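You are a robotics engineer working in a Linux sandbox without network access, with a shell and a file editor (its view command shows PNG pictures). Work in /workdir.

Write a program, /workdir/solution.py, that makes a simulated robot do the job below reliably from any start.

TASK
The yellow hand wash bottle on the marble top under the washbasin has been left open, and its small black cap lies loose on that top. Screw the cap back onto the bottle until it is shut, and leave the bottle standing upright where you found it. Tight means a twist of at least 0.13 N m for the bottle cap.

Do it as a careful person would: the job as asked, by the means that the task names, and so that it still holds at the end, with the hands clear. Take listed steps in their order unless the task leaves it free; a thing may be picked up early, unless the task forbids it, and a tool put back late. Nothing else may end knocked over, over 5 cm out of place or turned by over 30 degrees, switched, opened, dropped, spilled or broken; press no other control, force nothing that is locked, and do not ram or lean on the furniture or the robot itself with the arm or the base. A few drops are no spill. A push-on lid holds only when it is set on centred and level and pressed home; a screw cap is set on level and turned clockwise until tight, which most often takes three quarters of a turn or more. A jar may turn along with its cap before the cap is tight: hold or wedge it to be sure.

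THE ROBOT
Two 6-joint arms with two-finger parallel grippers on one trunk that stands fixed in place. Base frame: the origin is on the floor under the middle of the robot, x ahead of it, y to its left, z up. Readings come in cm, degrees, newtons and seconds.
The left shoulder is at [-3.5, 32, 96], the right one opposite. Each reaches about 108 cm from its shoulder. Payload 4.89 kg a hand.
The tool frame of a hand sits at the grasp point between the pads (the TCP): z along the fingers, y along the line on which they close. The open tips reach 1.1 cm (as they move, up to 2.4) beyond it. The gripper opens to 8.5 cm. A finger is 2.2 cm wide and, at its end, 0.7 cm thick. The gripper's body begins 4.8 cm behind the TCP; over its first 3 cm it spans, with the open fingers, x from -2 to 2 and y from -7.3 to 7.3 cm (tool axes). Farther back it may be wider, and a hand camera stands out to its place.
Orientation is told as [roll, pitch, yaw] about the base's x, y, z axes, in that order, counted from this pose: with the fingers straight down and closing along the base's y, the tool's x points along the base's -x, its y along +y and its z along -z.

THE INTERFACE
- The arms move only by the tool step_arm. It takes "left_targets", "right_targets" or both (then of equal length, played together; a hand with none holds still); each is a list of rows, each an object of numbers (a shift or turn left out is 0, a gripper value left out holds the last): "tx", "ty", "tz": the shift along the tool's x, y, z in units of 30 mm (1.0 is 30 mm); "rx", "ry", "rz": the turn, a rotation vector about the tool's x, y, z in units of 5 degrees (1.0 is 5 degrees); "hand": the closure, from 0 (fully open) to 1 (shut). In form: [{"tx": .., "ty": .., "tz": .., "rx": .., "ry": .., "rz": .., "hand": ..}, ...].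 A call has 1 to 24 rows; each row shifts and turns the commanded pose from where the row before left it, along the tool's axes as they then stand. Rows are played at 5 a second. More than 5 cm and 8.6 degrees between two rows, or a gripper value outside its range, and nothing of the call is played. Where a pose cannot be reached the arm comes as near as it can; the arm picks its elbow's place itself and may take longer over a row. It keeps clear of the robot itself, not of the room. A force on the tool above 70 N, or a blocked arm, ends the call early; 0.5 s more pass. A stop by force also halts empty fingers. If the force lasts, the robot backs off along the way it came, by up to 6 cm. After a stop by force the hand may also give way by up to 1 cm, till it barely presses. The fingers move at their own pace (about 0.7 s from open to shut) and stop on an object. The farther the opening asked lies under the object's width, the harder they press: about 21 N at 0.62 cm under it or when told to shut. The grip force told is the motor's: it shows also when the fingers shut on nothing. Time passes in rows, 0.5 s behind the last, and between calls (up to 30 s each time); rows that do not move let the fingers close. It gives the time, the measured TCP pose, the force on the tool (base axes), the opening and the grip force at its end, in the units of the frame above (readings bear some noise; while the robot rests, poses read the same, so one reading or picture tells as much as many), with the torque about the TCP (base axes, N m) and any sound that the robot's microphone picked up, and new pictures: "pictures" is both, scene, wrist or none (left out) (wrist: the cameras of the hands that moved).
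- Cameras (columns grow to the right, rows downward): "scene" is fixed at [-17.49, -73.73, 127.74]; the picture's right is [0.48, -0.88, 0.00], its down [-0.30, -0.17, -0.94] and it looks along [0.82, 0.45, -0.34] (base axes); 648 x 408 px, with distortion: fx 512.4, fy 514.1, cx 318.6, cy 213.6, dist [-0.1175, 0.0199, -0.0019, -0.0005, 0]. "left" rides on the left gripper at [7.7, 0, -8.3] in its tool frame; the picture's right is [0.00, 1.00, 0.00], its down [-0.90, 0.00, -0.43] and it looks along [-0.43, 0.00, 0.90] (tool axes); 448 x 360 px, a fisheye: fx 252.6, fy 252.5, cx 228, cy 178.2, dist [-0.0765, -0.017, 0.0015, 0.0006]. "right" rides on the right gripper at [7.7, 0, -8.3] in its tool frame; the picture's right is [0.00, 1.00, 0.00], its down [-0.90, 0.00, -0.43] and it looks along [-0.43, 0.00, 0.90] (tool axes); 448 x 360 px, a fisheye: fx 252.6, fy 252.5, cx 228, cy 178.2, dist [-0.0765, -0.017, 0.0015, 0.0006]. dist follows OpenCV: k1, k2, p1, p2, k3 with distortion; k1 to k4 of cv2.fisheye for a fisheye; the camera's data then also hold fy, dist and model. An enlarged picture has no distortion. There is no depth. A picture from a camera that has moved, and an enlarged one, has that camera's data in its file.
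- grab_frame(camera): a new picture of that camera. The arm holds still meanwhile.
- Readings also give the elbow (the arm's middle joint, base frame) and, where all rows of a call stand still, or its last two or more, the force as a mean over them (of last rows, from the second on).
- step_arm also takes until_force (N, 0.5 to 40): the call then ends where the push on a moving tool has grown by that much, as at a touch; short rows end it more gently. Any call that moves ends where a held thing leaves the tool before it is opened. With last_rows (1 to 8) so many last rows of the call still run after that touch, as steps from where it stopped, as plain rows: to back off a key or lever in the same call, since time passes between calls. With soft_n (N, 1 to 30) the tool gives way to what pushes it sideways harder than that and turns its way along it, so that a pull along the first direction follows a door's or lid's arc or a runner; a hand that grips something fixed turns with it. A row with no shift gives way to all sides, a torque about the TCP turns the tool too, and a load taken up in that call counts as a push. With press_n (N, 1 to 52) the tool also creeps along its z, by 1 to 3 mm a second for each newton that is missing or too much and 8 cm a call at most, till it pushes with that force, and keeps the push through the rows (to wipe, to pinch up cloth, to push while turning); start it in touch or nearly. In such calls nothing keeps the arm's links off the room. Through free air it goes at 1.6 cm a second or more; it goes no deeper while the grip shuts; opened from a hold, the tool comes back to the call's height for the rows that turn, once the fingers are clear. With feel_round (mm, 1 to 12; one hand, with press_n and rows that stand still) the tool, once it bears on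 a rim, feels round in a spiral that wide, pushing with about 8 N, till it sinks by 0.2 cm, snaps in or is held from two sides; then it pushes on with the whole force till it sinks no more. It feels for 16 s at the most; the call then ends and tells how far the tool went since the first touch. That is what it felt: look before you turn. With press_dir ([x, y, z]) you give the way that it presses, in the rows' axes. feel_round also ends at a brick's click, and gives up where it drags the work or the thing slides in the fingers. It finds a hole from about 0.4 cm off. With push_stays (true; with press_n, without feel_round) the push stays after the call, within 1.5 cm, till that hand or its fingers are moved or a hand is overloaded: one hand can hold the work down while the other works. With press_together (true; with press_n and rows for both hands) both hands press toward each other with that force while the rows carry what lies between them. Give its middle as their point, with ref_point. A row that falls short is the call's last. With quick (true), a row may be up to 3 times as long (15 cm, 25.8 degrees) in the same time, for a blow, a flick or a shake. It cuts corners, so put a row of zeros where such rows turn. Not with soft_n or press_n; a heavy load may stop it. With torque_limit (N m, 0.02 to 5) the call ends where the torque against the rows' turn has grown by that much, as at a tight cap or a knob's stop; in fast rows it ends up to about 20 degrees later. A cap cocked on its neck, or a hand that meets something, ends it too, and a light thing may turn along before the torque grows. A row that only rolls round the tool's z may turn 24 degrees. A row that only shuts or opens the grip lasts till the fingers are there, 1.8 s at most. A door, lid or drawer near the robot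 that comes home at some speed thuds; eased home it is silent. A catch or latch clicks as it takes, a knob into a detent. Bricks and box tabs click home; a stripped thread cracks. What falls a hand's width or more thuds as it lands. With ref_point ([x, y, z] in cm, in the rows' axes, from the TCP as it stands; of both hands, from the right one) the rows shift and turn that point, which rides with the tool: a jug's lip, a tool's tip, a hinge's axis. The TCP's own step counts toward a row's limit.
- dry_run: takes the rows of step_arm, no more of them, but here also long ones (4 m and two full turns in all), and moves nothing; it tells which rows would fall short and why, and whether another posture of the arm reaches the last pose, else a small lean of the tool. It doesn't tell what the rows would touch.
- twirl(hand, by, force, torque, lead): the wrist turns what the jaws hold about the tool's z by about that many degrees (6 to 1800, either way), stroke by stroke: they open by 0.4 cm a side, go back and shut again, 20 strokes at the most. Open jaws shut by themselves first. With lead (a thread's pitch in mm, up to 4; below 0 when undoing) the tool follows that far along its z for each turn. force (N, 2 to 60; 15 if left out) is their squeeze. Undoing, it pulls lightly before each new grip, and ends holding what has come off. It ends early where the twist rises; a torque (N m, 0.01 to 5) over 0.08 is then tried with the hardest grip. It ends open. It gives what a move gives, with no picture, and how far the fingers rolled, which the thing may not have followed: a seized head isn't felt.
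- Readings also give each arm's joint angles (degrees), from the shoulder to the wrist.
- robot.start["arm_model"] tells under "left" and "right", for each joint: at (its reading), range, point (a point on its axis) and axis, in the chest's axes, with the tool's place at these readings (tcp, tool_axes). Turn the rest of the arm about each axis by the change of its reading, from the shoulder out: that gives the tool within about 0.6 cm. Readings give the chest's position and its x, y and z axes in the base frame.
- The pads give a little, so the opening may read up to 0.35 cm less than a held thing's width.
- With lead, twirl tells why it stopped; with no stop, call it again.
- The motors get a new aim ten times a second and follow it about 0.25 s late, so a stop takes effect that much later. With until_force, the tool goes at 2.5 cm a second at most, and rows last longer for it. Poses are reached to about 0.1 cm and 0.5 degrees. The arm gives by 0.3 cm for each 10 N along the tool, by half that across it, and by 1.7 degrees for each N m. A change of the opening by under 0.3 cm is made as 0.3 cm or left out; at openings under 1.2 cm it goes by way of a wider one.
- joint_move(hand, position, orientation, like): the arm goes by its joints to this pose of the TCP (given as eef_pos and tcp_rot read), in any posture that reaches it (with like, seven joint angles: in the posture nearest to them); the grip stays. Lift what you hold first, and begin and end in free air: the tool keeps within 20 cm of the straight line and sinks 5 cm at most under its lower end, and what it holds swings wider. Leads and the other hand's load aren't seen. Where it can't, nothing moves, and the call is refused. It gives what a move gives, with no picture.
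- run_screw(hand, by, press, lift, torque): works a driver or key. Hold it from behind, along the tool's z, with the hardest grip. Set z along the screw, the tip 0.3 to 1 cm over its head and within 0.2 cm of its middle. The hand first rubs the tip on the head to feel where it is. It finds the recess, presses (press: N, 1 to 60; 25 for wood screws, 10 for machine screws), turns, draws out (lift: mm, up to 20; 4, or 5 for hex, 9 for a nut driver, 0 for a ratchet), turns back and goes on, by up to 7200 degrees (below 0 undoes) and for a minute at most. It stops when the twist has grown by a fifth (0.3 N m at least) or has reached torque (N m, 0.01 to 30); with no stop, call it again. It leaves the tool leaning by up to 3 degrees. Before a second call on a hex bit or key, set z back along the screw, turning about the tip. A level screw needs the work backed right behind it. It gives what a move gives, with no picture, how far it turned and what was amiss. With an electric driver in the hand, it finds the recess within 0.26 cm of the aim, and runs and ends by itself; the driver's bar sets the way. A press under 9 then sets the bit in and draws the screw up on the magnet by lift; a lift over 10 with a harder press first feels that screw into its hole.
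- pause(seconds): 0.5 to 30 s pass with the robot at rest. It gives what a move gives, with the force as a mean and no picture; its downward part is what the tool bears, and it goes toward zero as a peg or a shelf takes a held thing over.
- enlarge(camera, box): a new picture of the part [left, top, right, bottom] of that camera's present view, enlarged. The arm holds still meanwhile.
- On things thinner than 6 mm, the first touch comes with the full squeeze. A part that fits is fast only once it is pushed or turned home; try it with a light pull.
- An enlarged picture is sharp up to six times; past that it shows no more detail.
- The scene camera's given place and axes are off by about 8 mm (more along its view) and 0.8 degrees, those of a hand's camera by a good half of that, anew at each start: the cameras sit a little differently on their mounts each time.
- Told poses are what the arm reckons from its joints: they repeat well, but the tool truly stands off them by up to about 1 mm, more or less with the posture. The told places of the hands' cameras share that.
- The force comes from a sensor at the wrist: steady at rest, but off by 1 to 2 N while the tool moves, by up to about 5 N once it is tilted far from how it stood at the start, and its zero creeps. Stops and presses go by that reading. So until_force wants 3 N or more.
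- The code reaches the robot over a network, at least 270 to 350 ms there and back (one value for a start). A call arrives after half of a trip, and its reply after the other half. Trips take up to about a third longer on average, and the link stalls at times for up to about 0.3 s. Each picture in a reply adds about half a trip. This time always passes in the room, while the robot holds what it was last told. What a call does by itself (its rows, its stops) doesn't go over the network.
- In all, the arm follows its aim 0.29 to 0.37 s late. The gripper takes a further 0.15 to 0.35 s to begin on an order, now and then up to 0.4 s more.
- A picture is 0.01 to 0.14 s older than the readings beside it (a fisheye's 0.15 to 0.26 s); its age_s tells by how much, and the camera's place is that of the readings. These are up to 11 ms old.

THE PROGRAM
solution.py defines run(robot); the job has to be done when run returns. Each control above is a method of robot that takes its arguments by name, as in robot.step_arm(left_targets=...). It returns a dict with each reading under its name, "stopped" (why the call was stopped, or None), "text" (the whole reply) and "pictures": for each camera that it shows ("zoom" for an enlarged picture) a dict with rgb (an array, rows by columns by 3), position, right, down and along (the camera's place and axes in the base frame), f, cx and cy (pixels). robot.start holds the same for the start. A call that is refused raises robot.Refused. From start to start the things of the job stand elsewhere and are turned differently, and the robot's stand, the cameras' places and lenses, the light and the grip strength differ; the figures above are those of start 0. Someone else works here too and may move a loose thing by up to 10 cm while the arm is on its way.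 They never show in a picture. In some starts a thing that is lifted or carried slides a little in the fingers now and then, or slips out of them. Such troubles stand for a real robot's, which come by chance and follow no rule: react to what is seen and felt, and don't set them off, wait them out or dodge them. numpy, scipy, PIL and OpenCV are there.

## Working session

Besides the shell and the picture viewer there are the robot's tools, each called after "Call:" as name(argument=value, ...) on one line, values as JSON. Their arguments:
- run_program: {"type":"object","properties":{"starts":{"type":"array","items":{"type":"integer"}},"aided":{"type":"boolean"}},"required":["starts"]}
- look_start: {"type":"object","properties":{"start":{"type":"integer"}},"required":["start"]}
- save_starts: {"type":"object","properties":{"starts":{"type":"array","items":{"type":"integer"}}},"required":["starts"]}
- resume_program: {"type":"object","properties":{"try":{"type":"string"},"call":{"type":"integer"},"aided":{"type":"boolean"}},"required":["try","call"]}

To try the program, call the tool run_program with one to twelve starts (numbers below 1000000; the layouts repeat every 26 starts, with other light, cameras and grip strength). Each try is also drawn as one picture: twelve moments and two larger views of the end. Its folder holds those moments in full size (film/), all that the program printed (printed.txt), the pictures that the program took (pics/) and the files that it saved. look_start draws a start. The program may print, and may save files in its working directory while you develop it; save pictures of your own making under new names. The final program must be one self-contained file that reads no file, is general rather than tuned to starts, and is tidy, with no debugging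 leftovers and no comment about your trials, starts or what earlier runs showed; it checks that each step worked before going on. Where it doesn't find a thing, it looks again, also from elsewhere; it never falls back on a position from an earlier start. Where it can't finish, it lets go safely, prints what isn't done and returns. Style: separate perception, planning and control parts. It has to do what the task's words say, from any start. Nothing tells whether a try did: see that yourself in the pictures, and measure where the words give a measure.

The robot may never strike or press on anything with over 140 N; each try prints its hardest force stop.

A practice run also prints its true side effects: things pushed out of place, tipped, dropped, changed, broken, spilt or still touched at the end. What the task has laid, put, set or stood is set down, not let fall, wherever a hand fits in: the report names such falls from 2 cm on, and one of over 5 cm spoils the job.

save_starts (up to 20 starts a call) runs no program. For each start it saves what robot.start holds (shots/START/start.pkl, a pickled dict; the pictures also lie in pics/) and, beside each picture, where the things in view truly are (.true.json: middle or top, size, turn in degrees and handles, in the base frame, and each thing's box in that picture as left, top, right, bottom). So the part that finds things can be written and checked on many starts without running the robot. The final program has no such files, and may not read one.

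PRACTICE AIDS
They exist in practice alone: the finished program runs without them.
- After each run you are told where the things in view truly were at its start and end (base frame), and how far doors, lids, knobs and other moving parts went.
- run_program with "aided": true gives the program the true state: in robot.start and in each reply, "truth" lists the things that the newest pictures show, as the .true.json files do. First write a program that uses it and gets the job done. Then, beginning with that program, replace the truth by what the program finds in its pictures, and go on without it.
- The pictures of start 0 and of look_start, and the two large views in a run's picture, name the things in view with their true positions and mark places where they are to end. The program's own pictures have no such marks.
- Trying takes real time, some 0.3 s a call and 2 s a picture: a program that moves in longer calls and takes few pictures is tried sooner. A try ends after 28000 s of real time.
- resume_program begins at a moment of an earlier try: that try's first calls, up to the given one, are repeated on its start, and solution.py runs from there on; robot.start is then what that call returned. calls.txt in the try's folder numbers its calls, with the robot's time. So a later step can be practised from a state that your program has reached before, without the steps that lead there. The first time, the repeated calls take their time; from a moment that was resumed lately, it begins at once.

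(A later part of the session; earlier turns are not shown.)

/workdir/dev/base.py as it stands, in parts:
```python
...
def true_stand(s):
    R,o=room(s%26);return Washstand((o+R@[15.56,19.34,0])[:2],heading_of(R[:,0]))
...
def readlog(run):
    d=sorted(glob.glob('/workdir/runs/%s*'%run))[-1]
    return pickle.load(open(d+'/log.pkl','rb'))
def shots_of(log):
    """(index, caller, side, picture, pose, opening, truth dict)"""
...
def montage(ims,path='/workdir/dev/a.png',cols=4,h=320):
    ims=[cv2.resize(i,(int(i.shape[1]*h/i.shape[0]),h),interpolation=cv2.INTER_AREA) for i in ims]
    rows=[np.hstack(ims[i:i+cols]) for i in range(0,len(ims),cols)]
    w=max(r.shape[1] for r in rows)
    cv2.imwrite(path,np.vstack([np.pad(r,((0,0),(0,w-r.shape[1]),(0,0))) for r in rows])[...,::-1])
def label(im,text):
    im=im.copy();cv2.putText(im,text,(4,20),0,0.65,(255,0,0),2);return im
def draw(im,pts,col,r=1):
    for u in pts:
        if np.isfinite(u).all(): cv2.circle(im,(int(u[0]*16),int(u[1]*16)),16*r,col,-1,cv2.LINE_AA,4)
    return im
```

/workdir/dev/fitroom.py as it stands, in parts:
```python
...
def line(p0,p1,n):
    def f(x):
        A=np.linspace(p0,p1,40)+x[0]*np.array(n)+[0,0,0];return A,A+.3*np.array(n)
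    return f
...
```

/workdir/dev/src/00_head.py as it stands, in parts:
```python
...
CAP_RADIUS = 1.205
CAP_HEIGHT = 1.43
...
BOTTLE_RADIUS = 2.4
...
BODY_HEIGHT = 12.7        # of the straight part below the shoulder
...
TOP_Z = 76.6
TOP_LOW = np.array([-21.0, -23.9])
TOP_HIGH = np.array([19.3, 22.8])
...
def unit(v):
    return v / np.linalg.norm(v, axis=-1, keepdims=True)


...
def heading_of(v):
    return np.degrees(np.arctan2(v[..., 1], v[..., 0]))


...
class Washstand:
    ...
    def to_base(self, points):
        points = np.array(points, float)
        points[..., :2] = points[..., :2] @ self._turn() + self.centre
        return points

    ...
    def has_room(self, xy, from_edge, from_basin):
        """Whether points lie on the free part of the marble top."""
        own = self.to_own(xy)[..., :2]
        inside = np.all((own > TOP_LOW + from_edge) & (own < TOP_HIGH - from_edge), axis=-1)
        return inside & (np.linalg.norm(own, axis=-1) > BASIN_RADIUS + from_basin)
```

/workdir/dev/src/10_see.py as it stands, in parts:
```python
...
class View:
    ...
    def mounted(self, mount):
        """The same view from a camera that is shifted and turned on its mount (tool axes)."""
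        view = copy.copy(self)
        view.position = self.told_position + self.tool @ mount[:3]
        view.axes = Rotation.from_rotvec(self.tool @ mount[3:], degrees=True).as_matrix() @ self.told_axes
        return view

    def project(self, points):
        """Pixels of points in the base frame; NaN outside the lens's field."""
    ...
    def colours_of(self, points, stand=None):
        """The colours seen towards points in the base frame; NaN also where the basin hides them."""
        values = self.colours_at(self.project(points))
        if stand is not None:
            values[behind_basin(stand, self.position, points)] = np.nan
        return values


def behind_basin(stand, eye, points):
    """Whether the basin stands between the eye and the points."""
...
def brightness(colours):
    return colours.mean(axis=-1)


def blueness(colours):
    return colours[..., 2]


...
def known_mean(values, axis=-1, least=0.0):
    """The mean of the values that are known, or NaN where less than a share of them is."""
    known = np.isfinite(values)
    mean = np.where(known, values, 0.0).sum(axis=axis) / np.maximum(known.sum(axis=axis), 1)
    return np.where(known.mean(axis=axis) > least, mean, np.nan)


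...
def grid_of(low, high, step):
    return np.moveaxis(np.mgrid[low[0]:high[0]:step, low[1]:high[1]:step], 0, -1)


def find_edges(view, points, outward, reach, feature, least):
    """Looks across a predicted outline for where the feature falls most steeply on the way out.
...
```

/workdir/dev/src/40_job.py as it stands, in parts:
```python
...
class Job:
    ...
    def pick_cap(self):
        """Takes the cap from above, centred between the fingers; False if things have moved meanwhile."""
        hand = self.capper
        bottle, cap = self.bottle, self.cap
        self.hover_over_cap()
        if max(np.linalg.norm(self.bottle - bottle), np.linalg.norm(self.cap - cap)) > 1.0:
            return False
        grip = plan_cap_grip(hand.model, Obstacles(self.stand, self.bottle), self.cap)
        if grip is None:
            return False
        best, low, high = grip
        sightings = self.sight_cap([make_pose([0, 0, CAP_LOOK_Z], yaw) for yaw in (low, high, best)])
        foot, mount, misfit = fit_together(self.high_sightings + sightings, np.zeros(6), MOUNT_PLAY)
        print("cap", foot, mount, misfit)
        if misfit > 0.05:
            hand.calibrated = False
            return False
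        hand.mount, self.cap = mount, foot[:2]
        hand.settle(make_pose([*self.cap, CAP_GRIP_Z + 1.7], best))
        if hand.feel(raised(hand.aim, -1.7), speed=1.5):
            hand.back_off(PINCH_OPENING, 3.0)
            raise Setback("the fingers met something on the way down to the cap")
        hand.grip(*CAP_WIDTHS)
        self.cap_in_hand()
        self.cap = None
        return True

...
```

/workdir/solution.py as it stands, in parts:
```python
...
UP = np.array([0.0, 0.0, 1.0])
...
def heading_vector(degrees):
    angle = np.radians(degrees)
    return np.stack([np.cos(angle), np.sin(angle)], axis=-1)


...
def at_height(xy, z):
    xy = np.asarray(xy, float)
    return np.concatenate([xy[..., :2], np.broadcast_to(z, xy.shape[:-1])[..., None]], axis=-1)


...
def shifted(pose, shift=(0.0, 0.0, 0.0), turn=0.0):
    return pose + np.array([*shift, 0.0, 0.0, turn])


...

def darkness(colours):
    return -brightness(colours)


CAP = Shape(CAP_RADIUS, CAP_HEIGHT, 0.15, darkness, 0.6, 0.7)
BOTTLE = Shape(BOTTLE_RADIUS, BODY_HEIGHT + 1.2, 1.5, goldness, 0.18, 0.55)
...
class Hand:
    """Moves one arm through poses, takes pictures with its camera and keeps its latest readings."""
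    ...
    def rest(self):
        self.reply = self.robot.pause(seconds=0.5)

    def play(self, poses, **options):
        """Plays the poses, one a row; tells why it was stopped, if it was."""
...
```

View /workdir/dev/a.png

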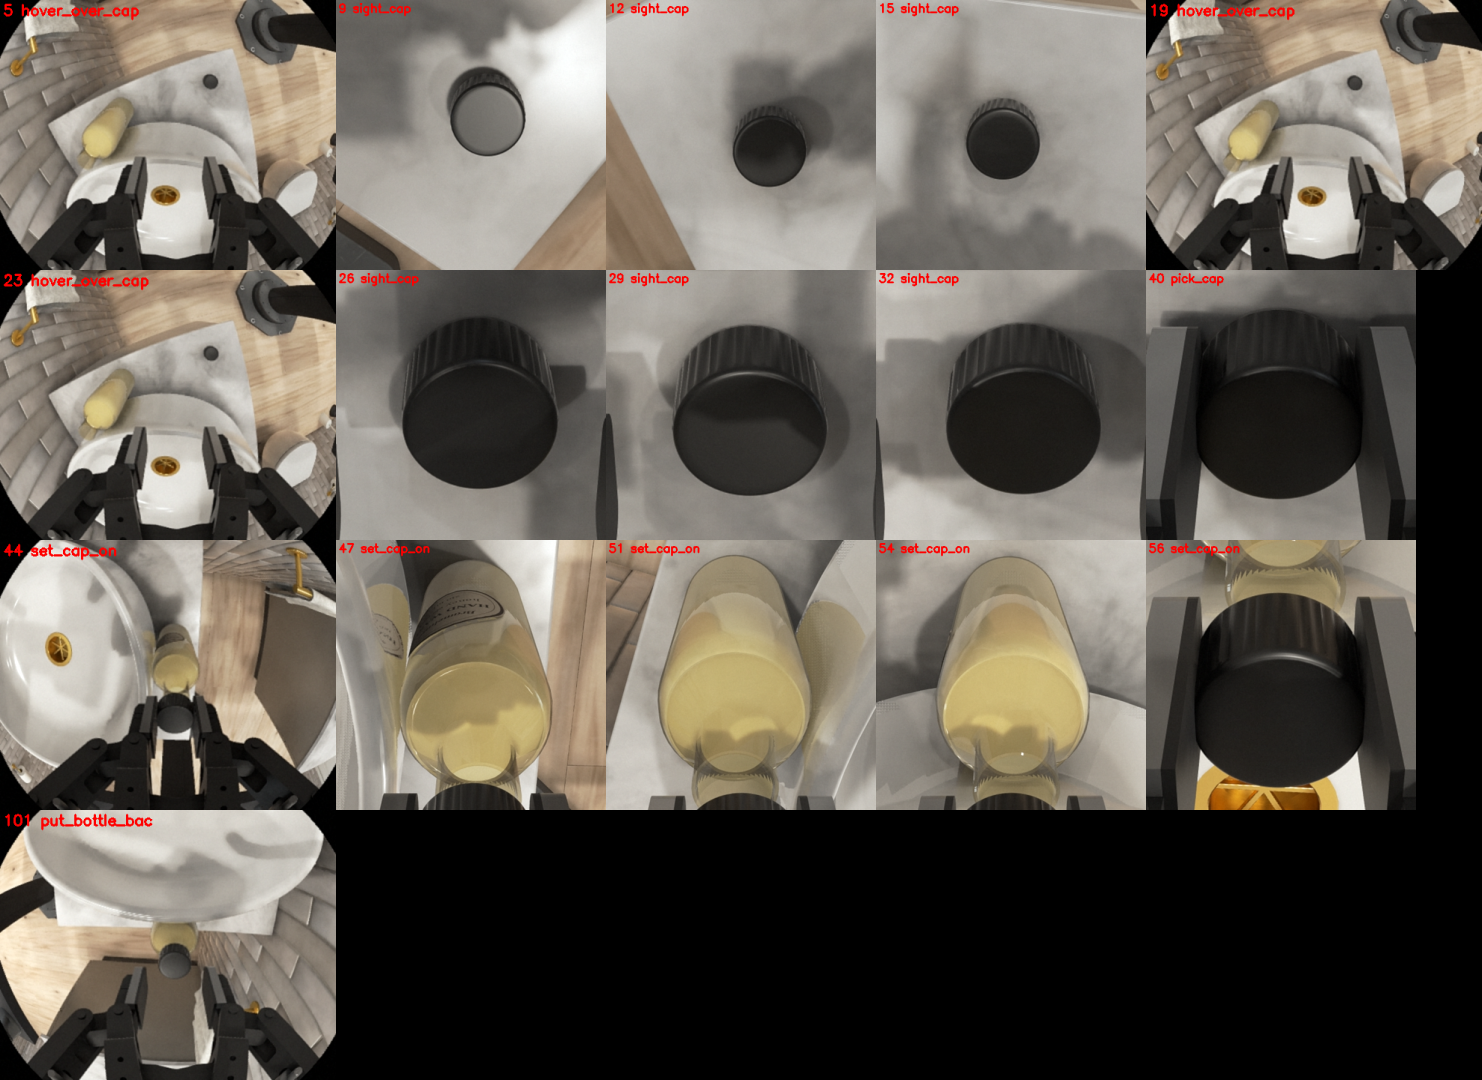

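```bash
cd /workdir; cat dev/src/[0-3]*.py > solution.py; cat >> solution.py <<'EOF'
np.set_printoptions(suppress=True, precision=2, linewidth=200)
import pickle
def run(robot):
    d=dict(robot.start)
    class R: pass
    h=Hand.__new__(Hand);h.robot=robot;h.side='left';h.aim=np.zeros(6);h.rest();h.aim=h.pose
    g=h.aim.copy()
    def err(): return ((h.pose-goal)[:3]*10).round(1)
    t=at_height(heading_vector(-18+90.),0.);r=at_height(heading_vector(-18.),0.)
    for k,off in enumerate([(0.5,0.3,0),(-0.4,0.2,0)]):
        goal=shifted(g,off)
        h.play([goal,goal]);out=[err()]
        for i in range(3): h.play([goal]);out.append(err())
        print('direct+still',*out)
        out=[]
        for i in range(5):
            u=shifted(goal,0.35*t+0.15*UP);h.play([u,u,goal,goal]);out.append(err())
        print('runup',*out)
    for k,off in enumerate([(0.2,0.6,0),(-0.3,-0.5,0),(0.4,0,0),(0,0.1,0),(0.1,0.1,0)]):
        goal=shifted(g,off)
        P=[shifted(goal,(t+0.6*r)*0.3*(-0.7)**i) for i in range(8) for _ in range(2)]+[goal]
        h.play(P);a=err();h.play(P);print('dither',a,err())
    for k,off in enumerate([(0.2,0.6,0),(-0.3,-0.5,0),(0.4,0,0),(0,0.1,0),(0.1,0.1,0)]):
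        goal=shifted(g,off)
        h.play([goal,goal]);out=[err()];aim=goal
        for i in range(5):
            aim=shifted(aim,-(h.pose-goal)[:3]*0.6);h.play([aim]);out.append(err())
        print('creep',*out)
EOF
```

```text
(no output)
```

Call:
resume_program(try="017_start1", call=55, aided=true)

```text
start 1: the program ran to its end; ended at 209 s after 59 calls; force stops 0; side effects: hand wash/cap is still touched; picture: runs/018_start1/film.png
truly, at the start (base frame, cm): hand wash bottle middle [76.3, 4.5, 85.0], turned 117.0 degrees; tap lever middle [91.0, 32.3, 107.1], turned to 0.0 degrees (shut 0.0, open 48.0); temperature knob middle [92.0, 32.3, 112.2], turned to 0.0 degrees (shut -45.0, open 45.0); bottle cap middle [60.0, 5.0, 77.3], turned 0.0 degrees
truly, at the end (base frame, cm): hand wash bottle middle [76.3, 4.5, 85.0], turned 117.0 degrees; bottle cap middle [76.5, 4.9, 96.2], turned 93.0 degrees; tap lever middle [91.0, 32.3, 107.1], turned to 0.0 degrees (shut 0.0, open 48.0); bar of soap middle [58.0, -57.0, 79.0], turned -90.0 degrees; soap dish middle [58.0, -57.0, 77.8], turned -90.0 degrees; basin plug middle [71.0, -53.0, 78.1], turned 0.0 degrees
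truly, parts that move: tap lever turns from 0 (shut) to 48 (open) degrees: 0 at the start, 0 to 0 on the way, 0 at the end; temperature knob turns from -45 (shut) to 45 (open) degrees: 0 at the start, 0 to 0 on the way, 0 at the end; vanity drawer slides from 0 (shut) to 300 (open) mm: 0 at the start, 0 to 0 on the way, 0 at the end
direct+still [-0.5  0.8 -0.2] [-0.6  0.7 -0.1] [-0.6  0.7 -0.1] [-0.6  0.7 -0.1]
runup [-0.5  0.8 -0.2] [-0.4  0.8 -0.3] [-0.3  0.9 -0.3] [-0.7  0.  -0.4] [-0.7  0.2 -0.3]
direct+still [ 0.   0.7 -0.3] [ 0.   0.8 -0.3] [ 0.   0.7 -0.3] [ 0.   0.7 -0.3]
runup [ 0.1  0.3 -0.2] [ 0.   0.6 -0.2] [-0.1  0.4 -0.1] [0.  0.7 0. ] [ 0.1  0.3 -0.1]
dither [-0.6 -0.3 -0.1] [-0.7  0.  -0.1]
dither [ 0.2  0.4 -0.2] [-0.6  0.2  0.1]
dither [0.1 0.1 0. ] [-0.3  0.1 -0.1]
dither [-0.1 -0.7 -0.3] [-0.4 -0.3  0. ]
dither [ 0.  -0.4 -0.3] [-0.2 -0.4 -0.5]
creep [-0.4 -0.2 -0.3] [-0.4 -0.3 -0.4] [ 0.5 -0.3  0.4] [-0.5 -0.4 -0.6] [0.9 0.5 0.6] [-0.6 -0.4  0.6]
creep [-0.4 -0.6 -0.1] [-0.4 -0.5 -0.3] [-0.4 -0.5 -0.3] [ 0.8  0.4 -0.6] [-0.2  0.6  1.1] [-0.2 -0.5 -0.4]
creep [ 0.2 -0.2 -0.1] [ 0.2 -0.3  0.1] [ 0.2 -0.3  0. ] [-0.8 -0.1  0.2] [ 0.2 -0.4 -0.1] [ 0.2 -0.4  0. ]
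creep [-0.1 -0.7  0. ] [-0.1 -0.6 -0.2] [ 0.   0.5 -0.2] [ 0.   0.5 -0.2] [-0.3 -0.5 -0.2] [-0.1  0.4  1. ]
creep [-0.2 -0.7  0. ] [-0.1  0.   0.1] [-0.1  0.   0. ] [-0.2  0.   0. ] [-0.1  0.   0. ] [-0.2  0.   0. ]
```

```bash
cd /workdir; cat > dev/unwrap.py <<'EOF'
exec(open('/workdir/dev/base.py').read())
import re
def mount_of(run):
    d=sorted(glob.glob('/workdir/runs/%s*'%run))[-1]
    m=re.findall(r'^cap \[(.*?)\] \[(.*?)\]',open(d+'/printed.txt').read(),re.M)[-1]
    return np.array(m[0].split(),float),np.array(m[1].split(),float)
if __name__=='__main__':
  ims=[]
  for run in sys.argv[1:]:
    log=readlog(run);S=shots_of(log);foot,m=mount_of(run)
    for s in [s for s in S if 'sight_closely<set_cap_on' in s['who']][:3]:
        v=s['view'].mounted(m);xy=np.array(s['truth']['bottle']['centre'][:2])
        a=unit(xy-v.position[:2]);l=np.array([a[1],-a[0]])
        u=np.arange(-3.2,3.2,0.0125);z=np.arange(76,95,0.04)
        P=at_height(xy+u[:,None]*l,0)[None]+z[:,None,None]*UP
        px=np.nan_to_num(v.project(P),nan=-9).astype(np.float32)
        ims.append(label(cv2.remap(s['p']['rgb'],px[...,0],px[...,1],cv2.INTER_CUBIC),run[-8:]+' %d'%s['i']))
  montage(ims,cols=3,h=475)
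EOF
python dev/unwrap.py 017_start1 017_start0
```

```text
(no output)
```

View /workdir/dev/a.png

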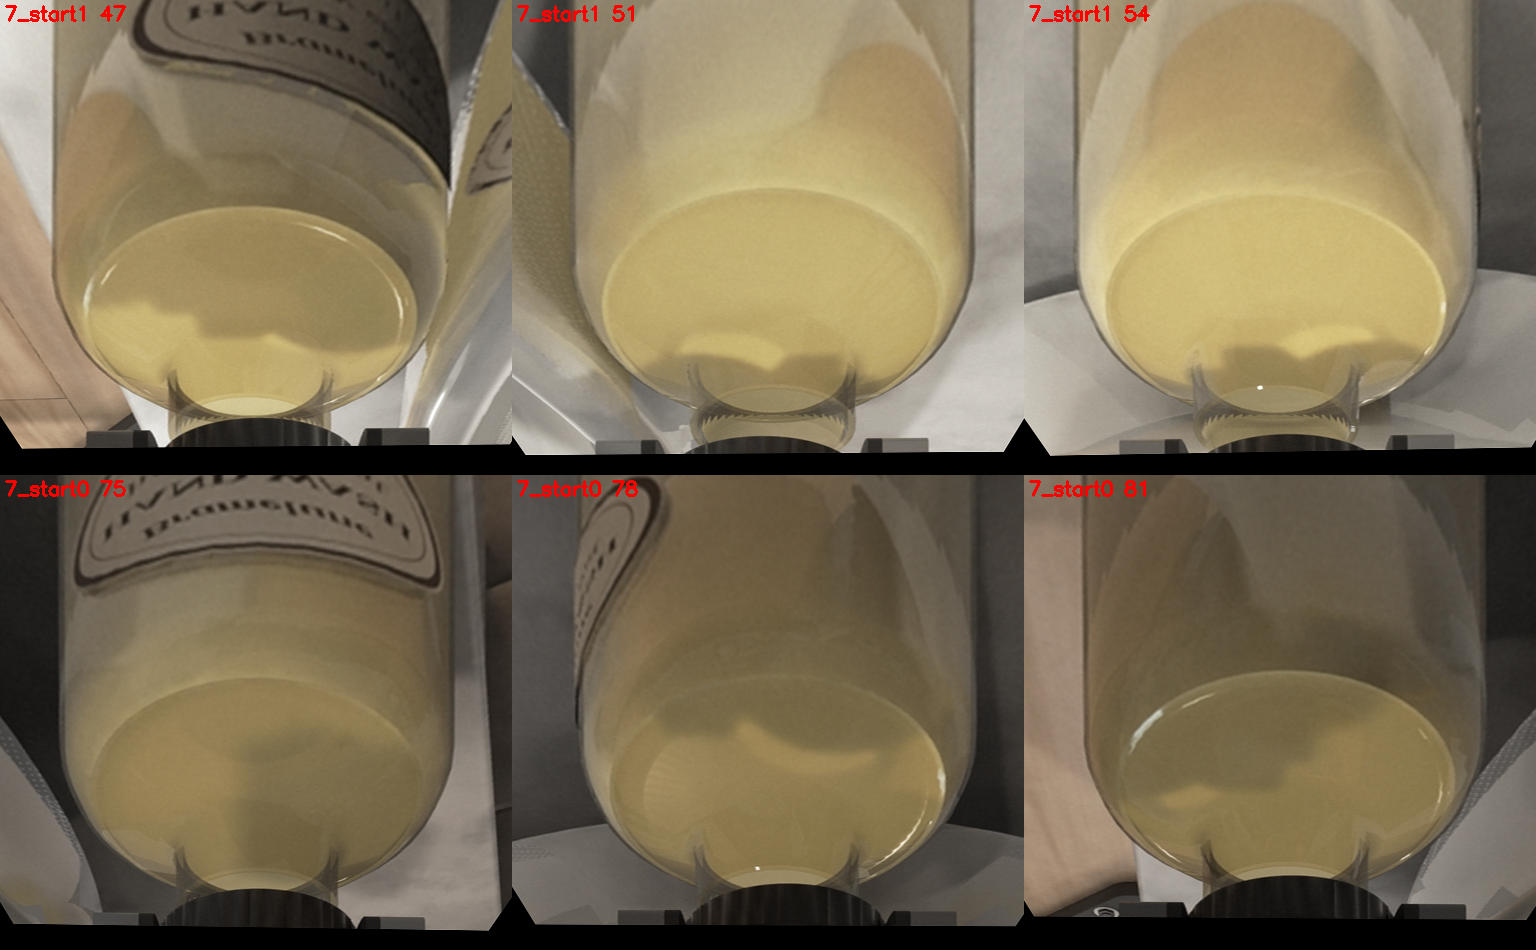

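```bash
cd /workdir; python -c "import matplotlib; print(matplotlib.__version__)"; cat > dev/prof.py <<'EOF'
exec(open('/workdir/dev/unwrap.py').read().replace("__name__=='__main__'","0"))
def plot(x,ys,lo,hi,w=450,h=220):
    im=np.full((h,w,3),255,np.uint8)
    for t in np.arange(np.ceil(x[0]*10)/10,x[-1],0.1): cv2.line(im,(int((t-x[0])/(x[-1]-x[0])*w),0),(int((t-x[0])/(x[-1]-x[0])*w),h),(220,220,220) if abs(abs(t)-2.4)>.01 else (150,150,255),1)
    for y,c in ys:
        p=np.c_[(x-x[0])/(x[-1]-x[0])*w,h-(np.nan_to_num(y)-lo)/(hi-lo)*h].astype(np.int32);cv2.polylines(im,[p],False,c,1,cv2.LINE_AA)
    return im
ims=[]
for run in sys.argv[1:]:
    log=readlog(run);S=shots_of(log);foot,m=mount_of(run)
    for s in [s for s in S if 'sight_closely<set_cap_on' in s['who']][:3]:
        v=s['view'].mounted(m);xy=np.array(s['truth']['bottle']['centre'][:2])
        d=np.linalg.norm(xy-v.position[:2]);h0=heading_of(xy-v.position[:2])
        for sg in (-1,1):
            r=np.arange(2.0,2.8,0.005);z=np.arange(84.5,88.3,0.05)
            ang=h0+sg*np.degrees(np.arcsin(r/d))
            P=at_height(v.position[:2]+heading_vector(ang)*np.sqrt(d*d-2.4**2),0)[None]+z[:,None,None]*UP
            C=v.colours_of(P);B=C.mean(0);B=B-B[0]
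            G=np.linalg.norm(np.gradient(ndimage.uniform_filter1d(C,15,axis=0),axis=1),axis=2).mean(0)*20
            ims.append(label(plot(r,[(B[:,0],(255,0,0)),(B[:,2],(0,0,255)),(G-1,(0,0,0))],-1,1),run[-3:]+' %d %d'%(s['i'],sg)))
montage(ims,cols=4,h=220)
EOF
python dev/prof.py 017_start1 017_start0
```

```text
Traceback (most recent call last):
  File "<string>", line 1, in <module>
    import matplotlib; print(matplotlib.__version__)
    ^^^^^^^^^^^^^^^^^
ModuleNotFoundError: No module named 'matplotlib'
```

View /workdir/dev/a.png

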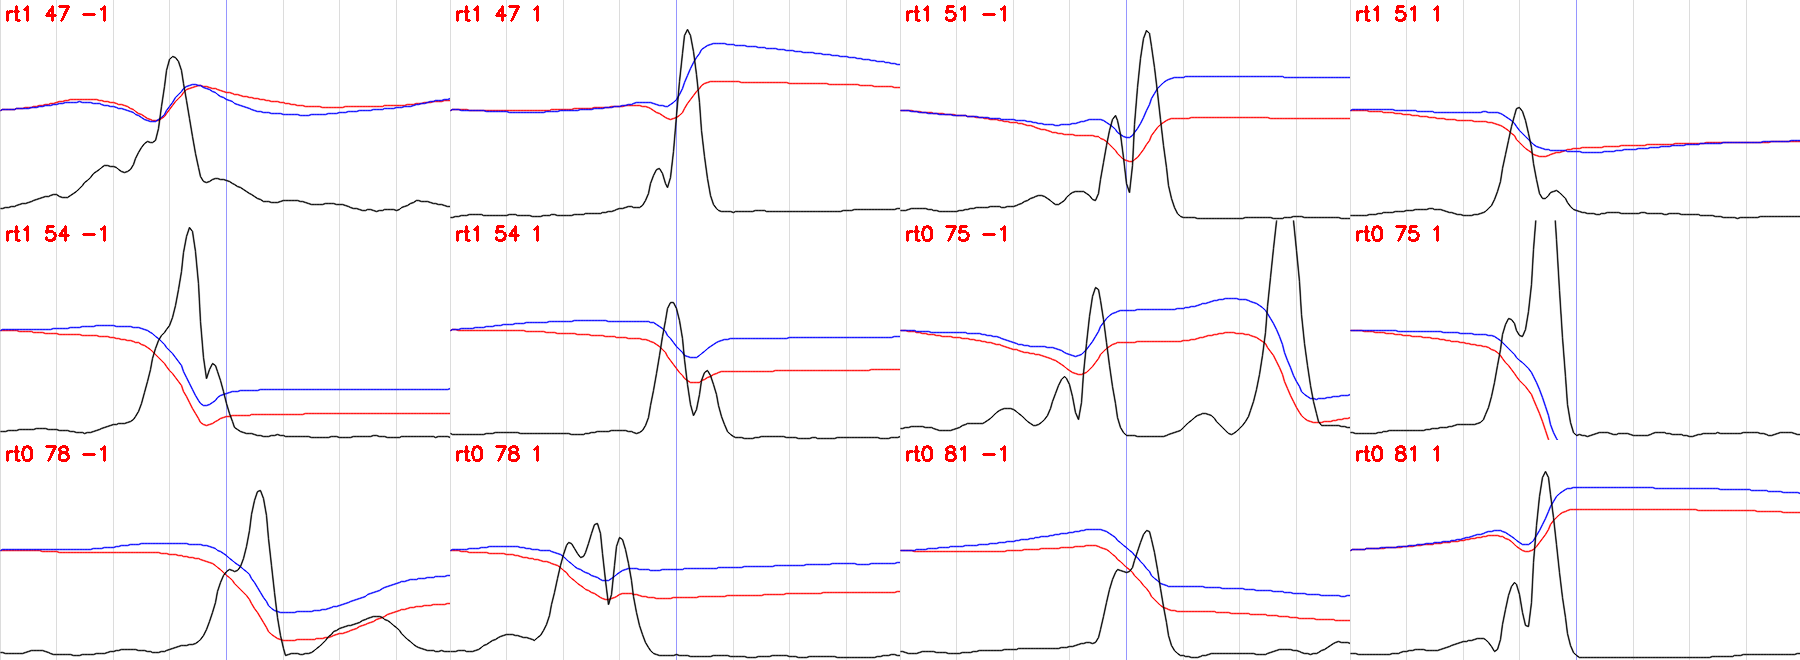

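```bash
cd /workdir; cat > dev/src/11_see.py <<'EOF'
# ---------------------------------------- bottle and cap

FOOT, ONE_SIDE, TOP, OTHER_SIDE = ALL_RUNS = (0, 1, 2, 3)     # the runs of an outline
RUN_POINTS = 50
MOUNT_PLAY = 0.4                      # how far (cm, and degrees) a camera may sit off on its mount


@dataclass
class Shape:
    """An upright cylinder with a rounded top edge, and how it stands out from what is behind it."""
    name: str
    radius: float
    height: float
    rounding: float
    feature: callable                 # of the colour; greater on the thing than round it
    contrast: float                   # by this much at least
    convincing: float                 # the likeness from which it counts as found

    def outline(self, eye, feet, count):
        """Points on the silhouette, with outward and along directions, for each place of its foot."""
        feet = np.asarray(feet, float)[..., None, :]
        towards = eye - feet
        graze = np.degrees(np.arccos(np.minimum(self.radius / np.linalg.norm(towards[..., :2], axis=-1), 0.9)))
        share, one = (np.arange(count) + 0.5) / count, np.ones(count)
        angles = np.concatenate([graze * (2 * share - 1), graze * one,
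                                 graze + (360 - 2 * graze) * share, -graze * one], axis=-1)
        heights = (self.height - self.rounding) * np.concatenate([0 * one, share, one, 1 - share])
        rounding = self.rounding * np.concatenate([0 * one, one, one, one])[:, None]
        climb = np.concatenate([0 * one, one, 0 * one, -one])[:, None]
        radial = at_height(heading_vector(heading_of(towards) + angles), 0.0)
        along = np.where(climb == 0, np.cross(UP, radial), climb * UP)
        core = feet + (self.radius - rounding) * radial + heights[:, None] * UP
        outward = unit(np.cross(along, core - eye))
        outward *= np.sign(np.sum(outward * (core - feet - UP * self.height / 2), axis=-1, keepdims=True))
        return core + rounding * outward, np.array([outward, along])


CAP = Shape("cap", CAP_RADIUS, CAP_HEIGHT, 0.15, darkness, 0.6, 0.7)
BOTTLE = Shape("bottle", BOTTLE_RADIUS, BODY_HEIGHT + 1.2, 1.5, goldness, 0.18, 0.55)


def likeness(view, stand, shape, feet, band=0.3):
    """For each place of its foot, how well the view shows the thing there (1 at best)."""
    points, (outward, _) = shape.outline(view.position, feet, 6)
    inside, outside = (view.colours_of(points + side * band * shape.radius * outward, stand) for side in (-1, 1))
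    contrast = np.clip(shape.feature(inside - outside) / shape.contrast, -1.0, 1.0)
    known = np.isfinite(contrast)
    return np.where(known, 1.5 * contrast - 0.5, 0.0).sum(axis=-1) / np.maximum(known.sum(axis=-1), 18)


def find_thing(views, stand, shape):
    """Roughly where on the top the bottle or the cap stands, or None."""
    step = 0.2 * shape.radius
    grid = at_height(stand.to_base(grid_of(TOP_LOW - 1.0, TOP_HIGH + 1.0, step)), TOP_Z)
    free = stand.has_room(grid, -1.0, shape.radius - 1.5)
    maps = np.zeros((len(views), *free.shape))
    maps[:, free] = [np.maximum(likeness(view, stand, shape, grid[free]), 0.0) for view in views]
    agreement = ndimage.maximum_filter(maps ** 2, (1, int(4.0 / step), int(4.0 / step))).sum(axis=0)
    distances = np.array([np.linalg.norm(view.position - grid, axis=-1) for view in views])
    merit = ndimage.gaussian_filter(maps, (0, 1, 1)) + agreement - distances / 150
    best = np.unravel_index(np.where(maps >= shape.convincing, merit, -np.inf).argmax(), maps.shape)
    return grid[best[1:]][:2] if maps[best] >= shape.convincing else None


@dataclass
class Sighting:
    """The edges of a thing in one view, and where its foot is by that view alone."""
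    view: View
    shape: Shape
    foot: np.ndarray
    pixels: np.ndarray
    normals: np.ndarray
    found: np.ndarray

    def misfits(self, foot, mount=None):
        """How far (cm) the edges are from the outline of the thing with its foot there."""
        view = self.view if mount is None else self.view.mounted(mount)
        points = self.shape.outline(view.position, foot, RUN_POINTS)[0][self.found]
        across = np.sum((view.project(points) - self.pixels[self.found]) * self.normals[self.found], axis=1)
        return np.nan_to_num(across, nan=1e3) * np.linalg.norm(points - view.position, axis=1) / view.focal[0]


def sight(view, stand, shape, foot, runs, firmness):
    """Fits these runs of a thing's outline to a view, starting at `foot`; None if they do not fit.

    `firmness` is how strongly the foot is held at its height.
    """
    height = foot[2]
    wanted = np.isin(np.arange(4 * RUN_POINTS) // RUN_POINTS, runs)
    pixel = np.linalg.norm(foot - view.position) / view.focal[0]
    for share in (0.3, 0.15, 0.07):
        reach = max(share * shape.radius, 2.5 * pixel)
        points, directions = shape.outline(view.position, foot, RUN_POINTS)
        pixels, normals, found = find_edges(view, points, directions, reach / pixel, shape.feature, shape.contrast / 40)
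        found &= wanted & ~behind_basin(stand, view.position, points)
        if found.sum() < 0.3 * wanted.sum():
            return None
        seen = Sighting(view, shape, foot, pixels, normals, found)
        foot = least_squares(lambda at: np.append(seen.misfits(at), firmness * (at[2] - height)), foot,
                             loss="cauchy", f_scale=reach / 5, x_scale=0.1).x
    seen.foot = foot
    seen.found[seen.found] = np.abs(seen.misfits(foot)) < max(0.03 * shape.radius, pixel)
    return seen if seen.found.sum() >= 0.3 * wanted.sum() else None


def locate(view, stand, shape):
    """Where on the top one view shows the bottle or the cap, or None."""
    place = find_thing([view], stand, shape)
    seen = None if place is None else sight(view, stand, shape, at_height(place, TOP_Z), ALL_RUNS, 30.0)
    return place if seen is None else seen.foot[:2]


def sight_lying_cap(view, stand, near):
    """Sights the cap on the top by the far edge of its lid, which has neither ribs nor a shadow."""
    feet = at_height(near + grid_of([-2.4, -2.4], [2.4, 2.4], 0.12).reshape(-1, 2), TOP_Z)
    scores = likeness(view, stand, CAP, feet)
    if scores.max() < 0.35:
        return None
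    return sight(view, stand, CAP, feet[scores > scores.max() - 0.05].mean(axis=0), [TOP], 1.0)


def measure_held_cap(view, stand, tcp):
    """Where the foot of the cap is between the fingers, in the tool's axes; or None."""
    offsets = np.insert(grid_of([-1.3, 1.2], [1.3, 3.8], 0.05).reshape(-1, 2), 1, 0.0, axis=1)
    feet = tcp + offsets @ view.tool.T
    seen = sight(view, stand, CAP, feet[likeness(view, stand, CAP, feet, band=0.1).argmax()], [FOOT, TOP], 0.0)
    return None if seen is None else (seen.foot - tcp) @ view.tool, seen


def fit_mount(sightings):
    """The cap's place and the camera's mount that explain all the sightings, and the worst misfit."""
    def misfits(guess):
        edges = np.concatenate([seen.misfits(guess[:3], guess[3:]) for seen in sightings])
        return np.concatenate([edges / 0.03, guess[3:] / MOUNT_PLAY, [(guess[2] - TOP_Z) / 0.1]])

    fit = least_squares(misfits, [*sightings[-1].foot[:2], TOP_Z, *np.zeros(6)], loss="soft_l1", x_scale=0.1).x
    return fit[:2], fit[3:], max(np.abs(seen.misfits(fit[:3], fit[3:])).mean() for seen in sightings)


def flank_evidence(view, bottle):
    """Headings from the camera, and how much like the bottle's left and right flank each looks.

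    A flank is a band of upright edges, as wide as the clear wall, that ends at the silhouette.
    """
    away = bottle - view.position[:2]
    distance, step = np.sqrt(away @ away - BOTTLE_RADIUS ** 2), 0.005
    headings = heading_of(away) + np.degrees(np.arange(-3.6, 3.6, step) / distance)
    places = at_height(view.position[:2] + distance * heading_vector(headings), TOP_Z)
    colours = view.colours_of(places + np.arange(8.0, 11.7, 0.05)[:, None, None] * UP)
    slopes = np.gradient(ndimage.convolve1d(colours, np.ones(15) / 15, axis=0), step, axis=1)
    strength = np.nan_to_num(known_mean(np.linalg.norm(slopes, axis=2), axis=0))
    across = np.arange(-24, 25) * step
    band = np.exp(-0.5 * ((across + 0.03) / 0.035) ** 2) - 0.5 * np.exp(-0.5 * ((across - 0.065) / 0.02) ** 2)
    return headings, [ndimage.correlate1d(strength / (strength + 2.0), band[::side] / band.sum()) for side in (1, -1)]


def measure_bottle(views, near):
    """The bottle's axis from close views all round it, or None."""
    places = near + grid_of([-0.7, -0.7], [0.7, 0.7], 0.008).reshape(-1, 1, 2)
    radii = BOTTLE_RADIUS + np.arange(-0.13, 0.09, 0.01)
    scores = []
    for view in views:
        headings, flanks = flank_evidence(view, near)
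        away = places - view.position[:2]
        middle = headings[0] + (heading_of(away) - headings[0]) % 360.0
        half = np.degrees(np.arcsin(radii / np.linalg.norm(away, axis=-1)))
        scores += [np.interp(middle + side * half, headings, flank) for side, flank in zip((1, -1), flanks)]
    place, radius = np.unravel_index(np.argmax(sum(scores)), scores[0].shape)
    return places[place, 0], radii[radius], np.array([score[place, radius] for score in scores])


EOF
python - <<'EOF'
p='/workdir/dev/src/10_see.py';s=open(p).read()
s=s.replace('''def blueness(''','''def darkness(colours):
    return -brightness(colours)


def blueness(''')
open(p,'w').write(s)
EOF
cat > dev/tfine.py <<'EOF'
exec(open('/workdir/dev/unwrap.py').read().replace("__name__=='__main__'","0"))
np.set_printoptions(precision=3)
ims=[]
for run in sys.argv[1:]:
    log=readlog(run);S=shots_of(log);foot,m=mount_of(run);n=int(sorted(glob.glob('/workdir/runs/%s*'%run))[-1].split('start')[1]);st=true_stand(n)
    B=[s for s in S if 'sight_closely<set_cap_on' in s['who']][:3]
    xy=np.array(B[0]['truth']['bottle']['centre'][:2]);t=time.time()
    print(run,xy,measure_bottle([s['view'].mounted(m) for s in B],xy+[.2,-.1]),time.time()-t)
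    for k in range(3): print('    ',measure_bottle([s['view'].mounted(m) for j,s in enumerate(B) if j!=k],xy+[.2,-.1]))
    for s in S:
        if 'cap_in_hand' in s['who']:
            v=s['view'].mounted(m);o,seen=measure_held_cap(v,st,s['pose'][:3])
            print('  held',s['i'],o,(np.array(s['truth']['cap']['centre'])-[0,0,.7]-s['pose'][:3])@v.tool,seen.found.reshape(4,-1).sum(1),np.abs(seen.misfits(seen.foot)).mean().round(4))
            im=cv2.resize(s['p']['rgb'],None,fx=2,fy=2);im=(255*(im/255.)**.6).astype(np.uint8)
            draw(im,v.project(CAP.outline(v.position,seen.foot,50)[0])*2+.5,(0,255,0),2);draw(im,seen.pixels[seen.found]*2+.5,(255,0,0),2);ims.append(im)
montage(ims[:8],cols=2 if len(ims)<5 else 4,h=700 if len(ims)<5 else 450)
EOF
python dev/tfine.py 017_start1 017_start0
```

```text
017_start1 [76.3  4.5] (array([76.272,  4.436]), np.float64(2.3899999999999997), array([0.911, 0.893, 0.772, 1.014, 0.955, 1.032])) 0.22374820709228516
     (array([76.264,  4.42 ]), np.float64(2.38), array([0.81 , 1.009, 0.959, 1.032]))
     (array([76.264,  4.444]), np.float64(2.4), array([0.911, 0.909, 0.952, 1.031]))
     (array([76.312,  4.444]), np.float64(2.3899999999999997), array([0.913, 0.91 , 0.81 , 1.008]))
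  held 40 [-0.034 -0.043  2.622] [-0.093 -0.013  2.64 ] [39  0 47  0] 0.008
  held 56 [-0.061  0.077  2.213] [-0.19   0.043  2.21 ] [50  0 38  0] 0.0033
017_start0 [ 54.7 -57.5] (array([ 54.776, -57.532]), np.float64(2.3899999999999997), array([1.084, 0.959, 1.023, 1.005, 0.984, 1.008])) 0.21906566619873047
     (array([ 54.776, -57.532]), np.float64(2.3899999999999997), array([1.023, 1.005, 0.984, 1.008]))
     (array([ 54.776, -57.532]), np.float64(2.38), array([1.088, 0.952, 0.989, 1.009]))
     (array([ 54.784, -57.532]), np.float64(2.3899999999999997), array([1.083, 0.959, 1.022, 1.008]))
  held 69 [ 0.073 -0.032  2.604] [0.183 0.014 2.63 ] [39  0 50  0] 0.0094
  held 83 [ 0.208 -0.028  2.578] [ 0.117 -0.016  2.63 ] [45  0 48  0] 0.0042
```

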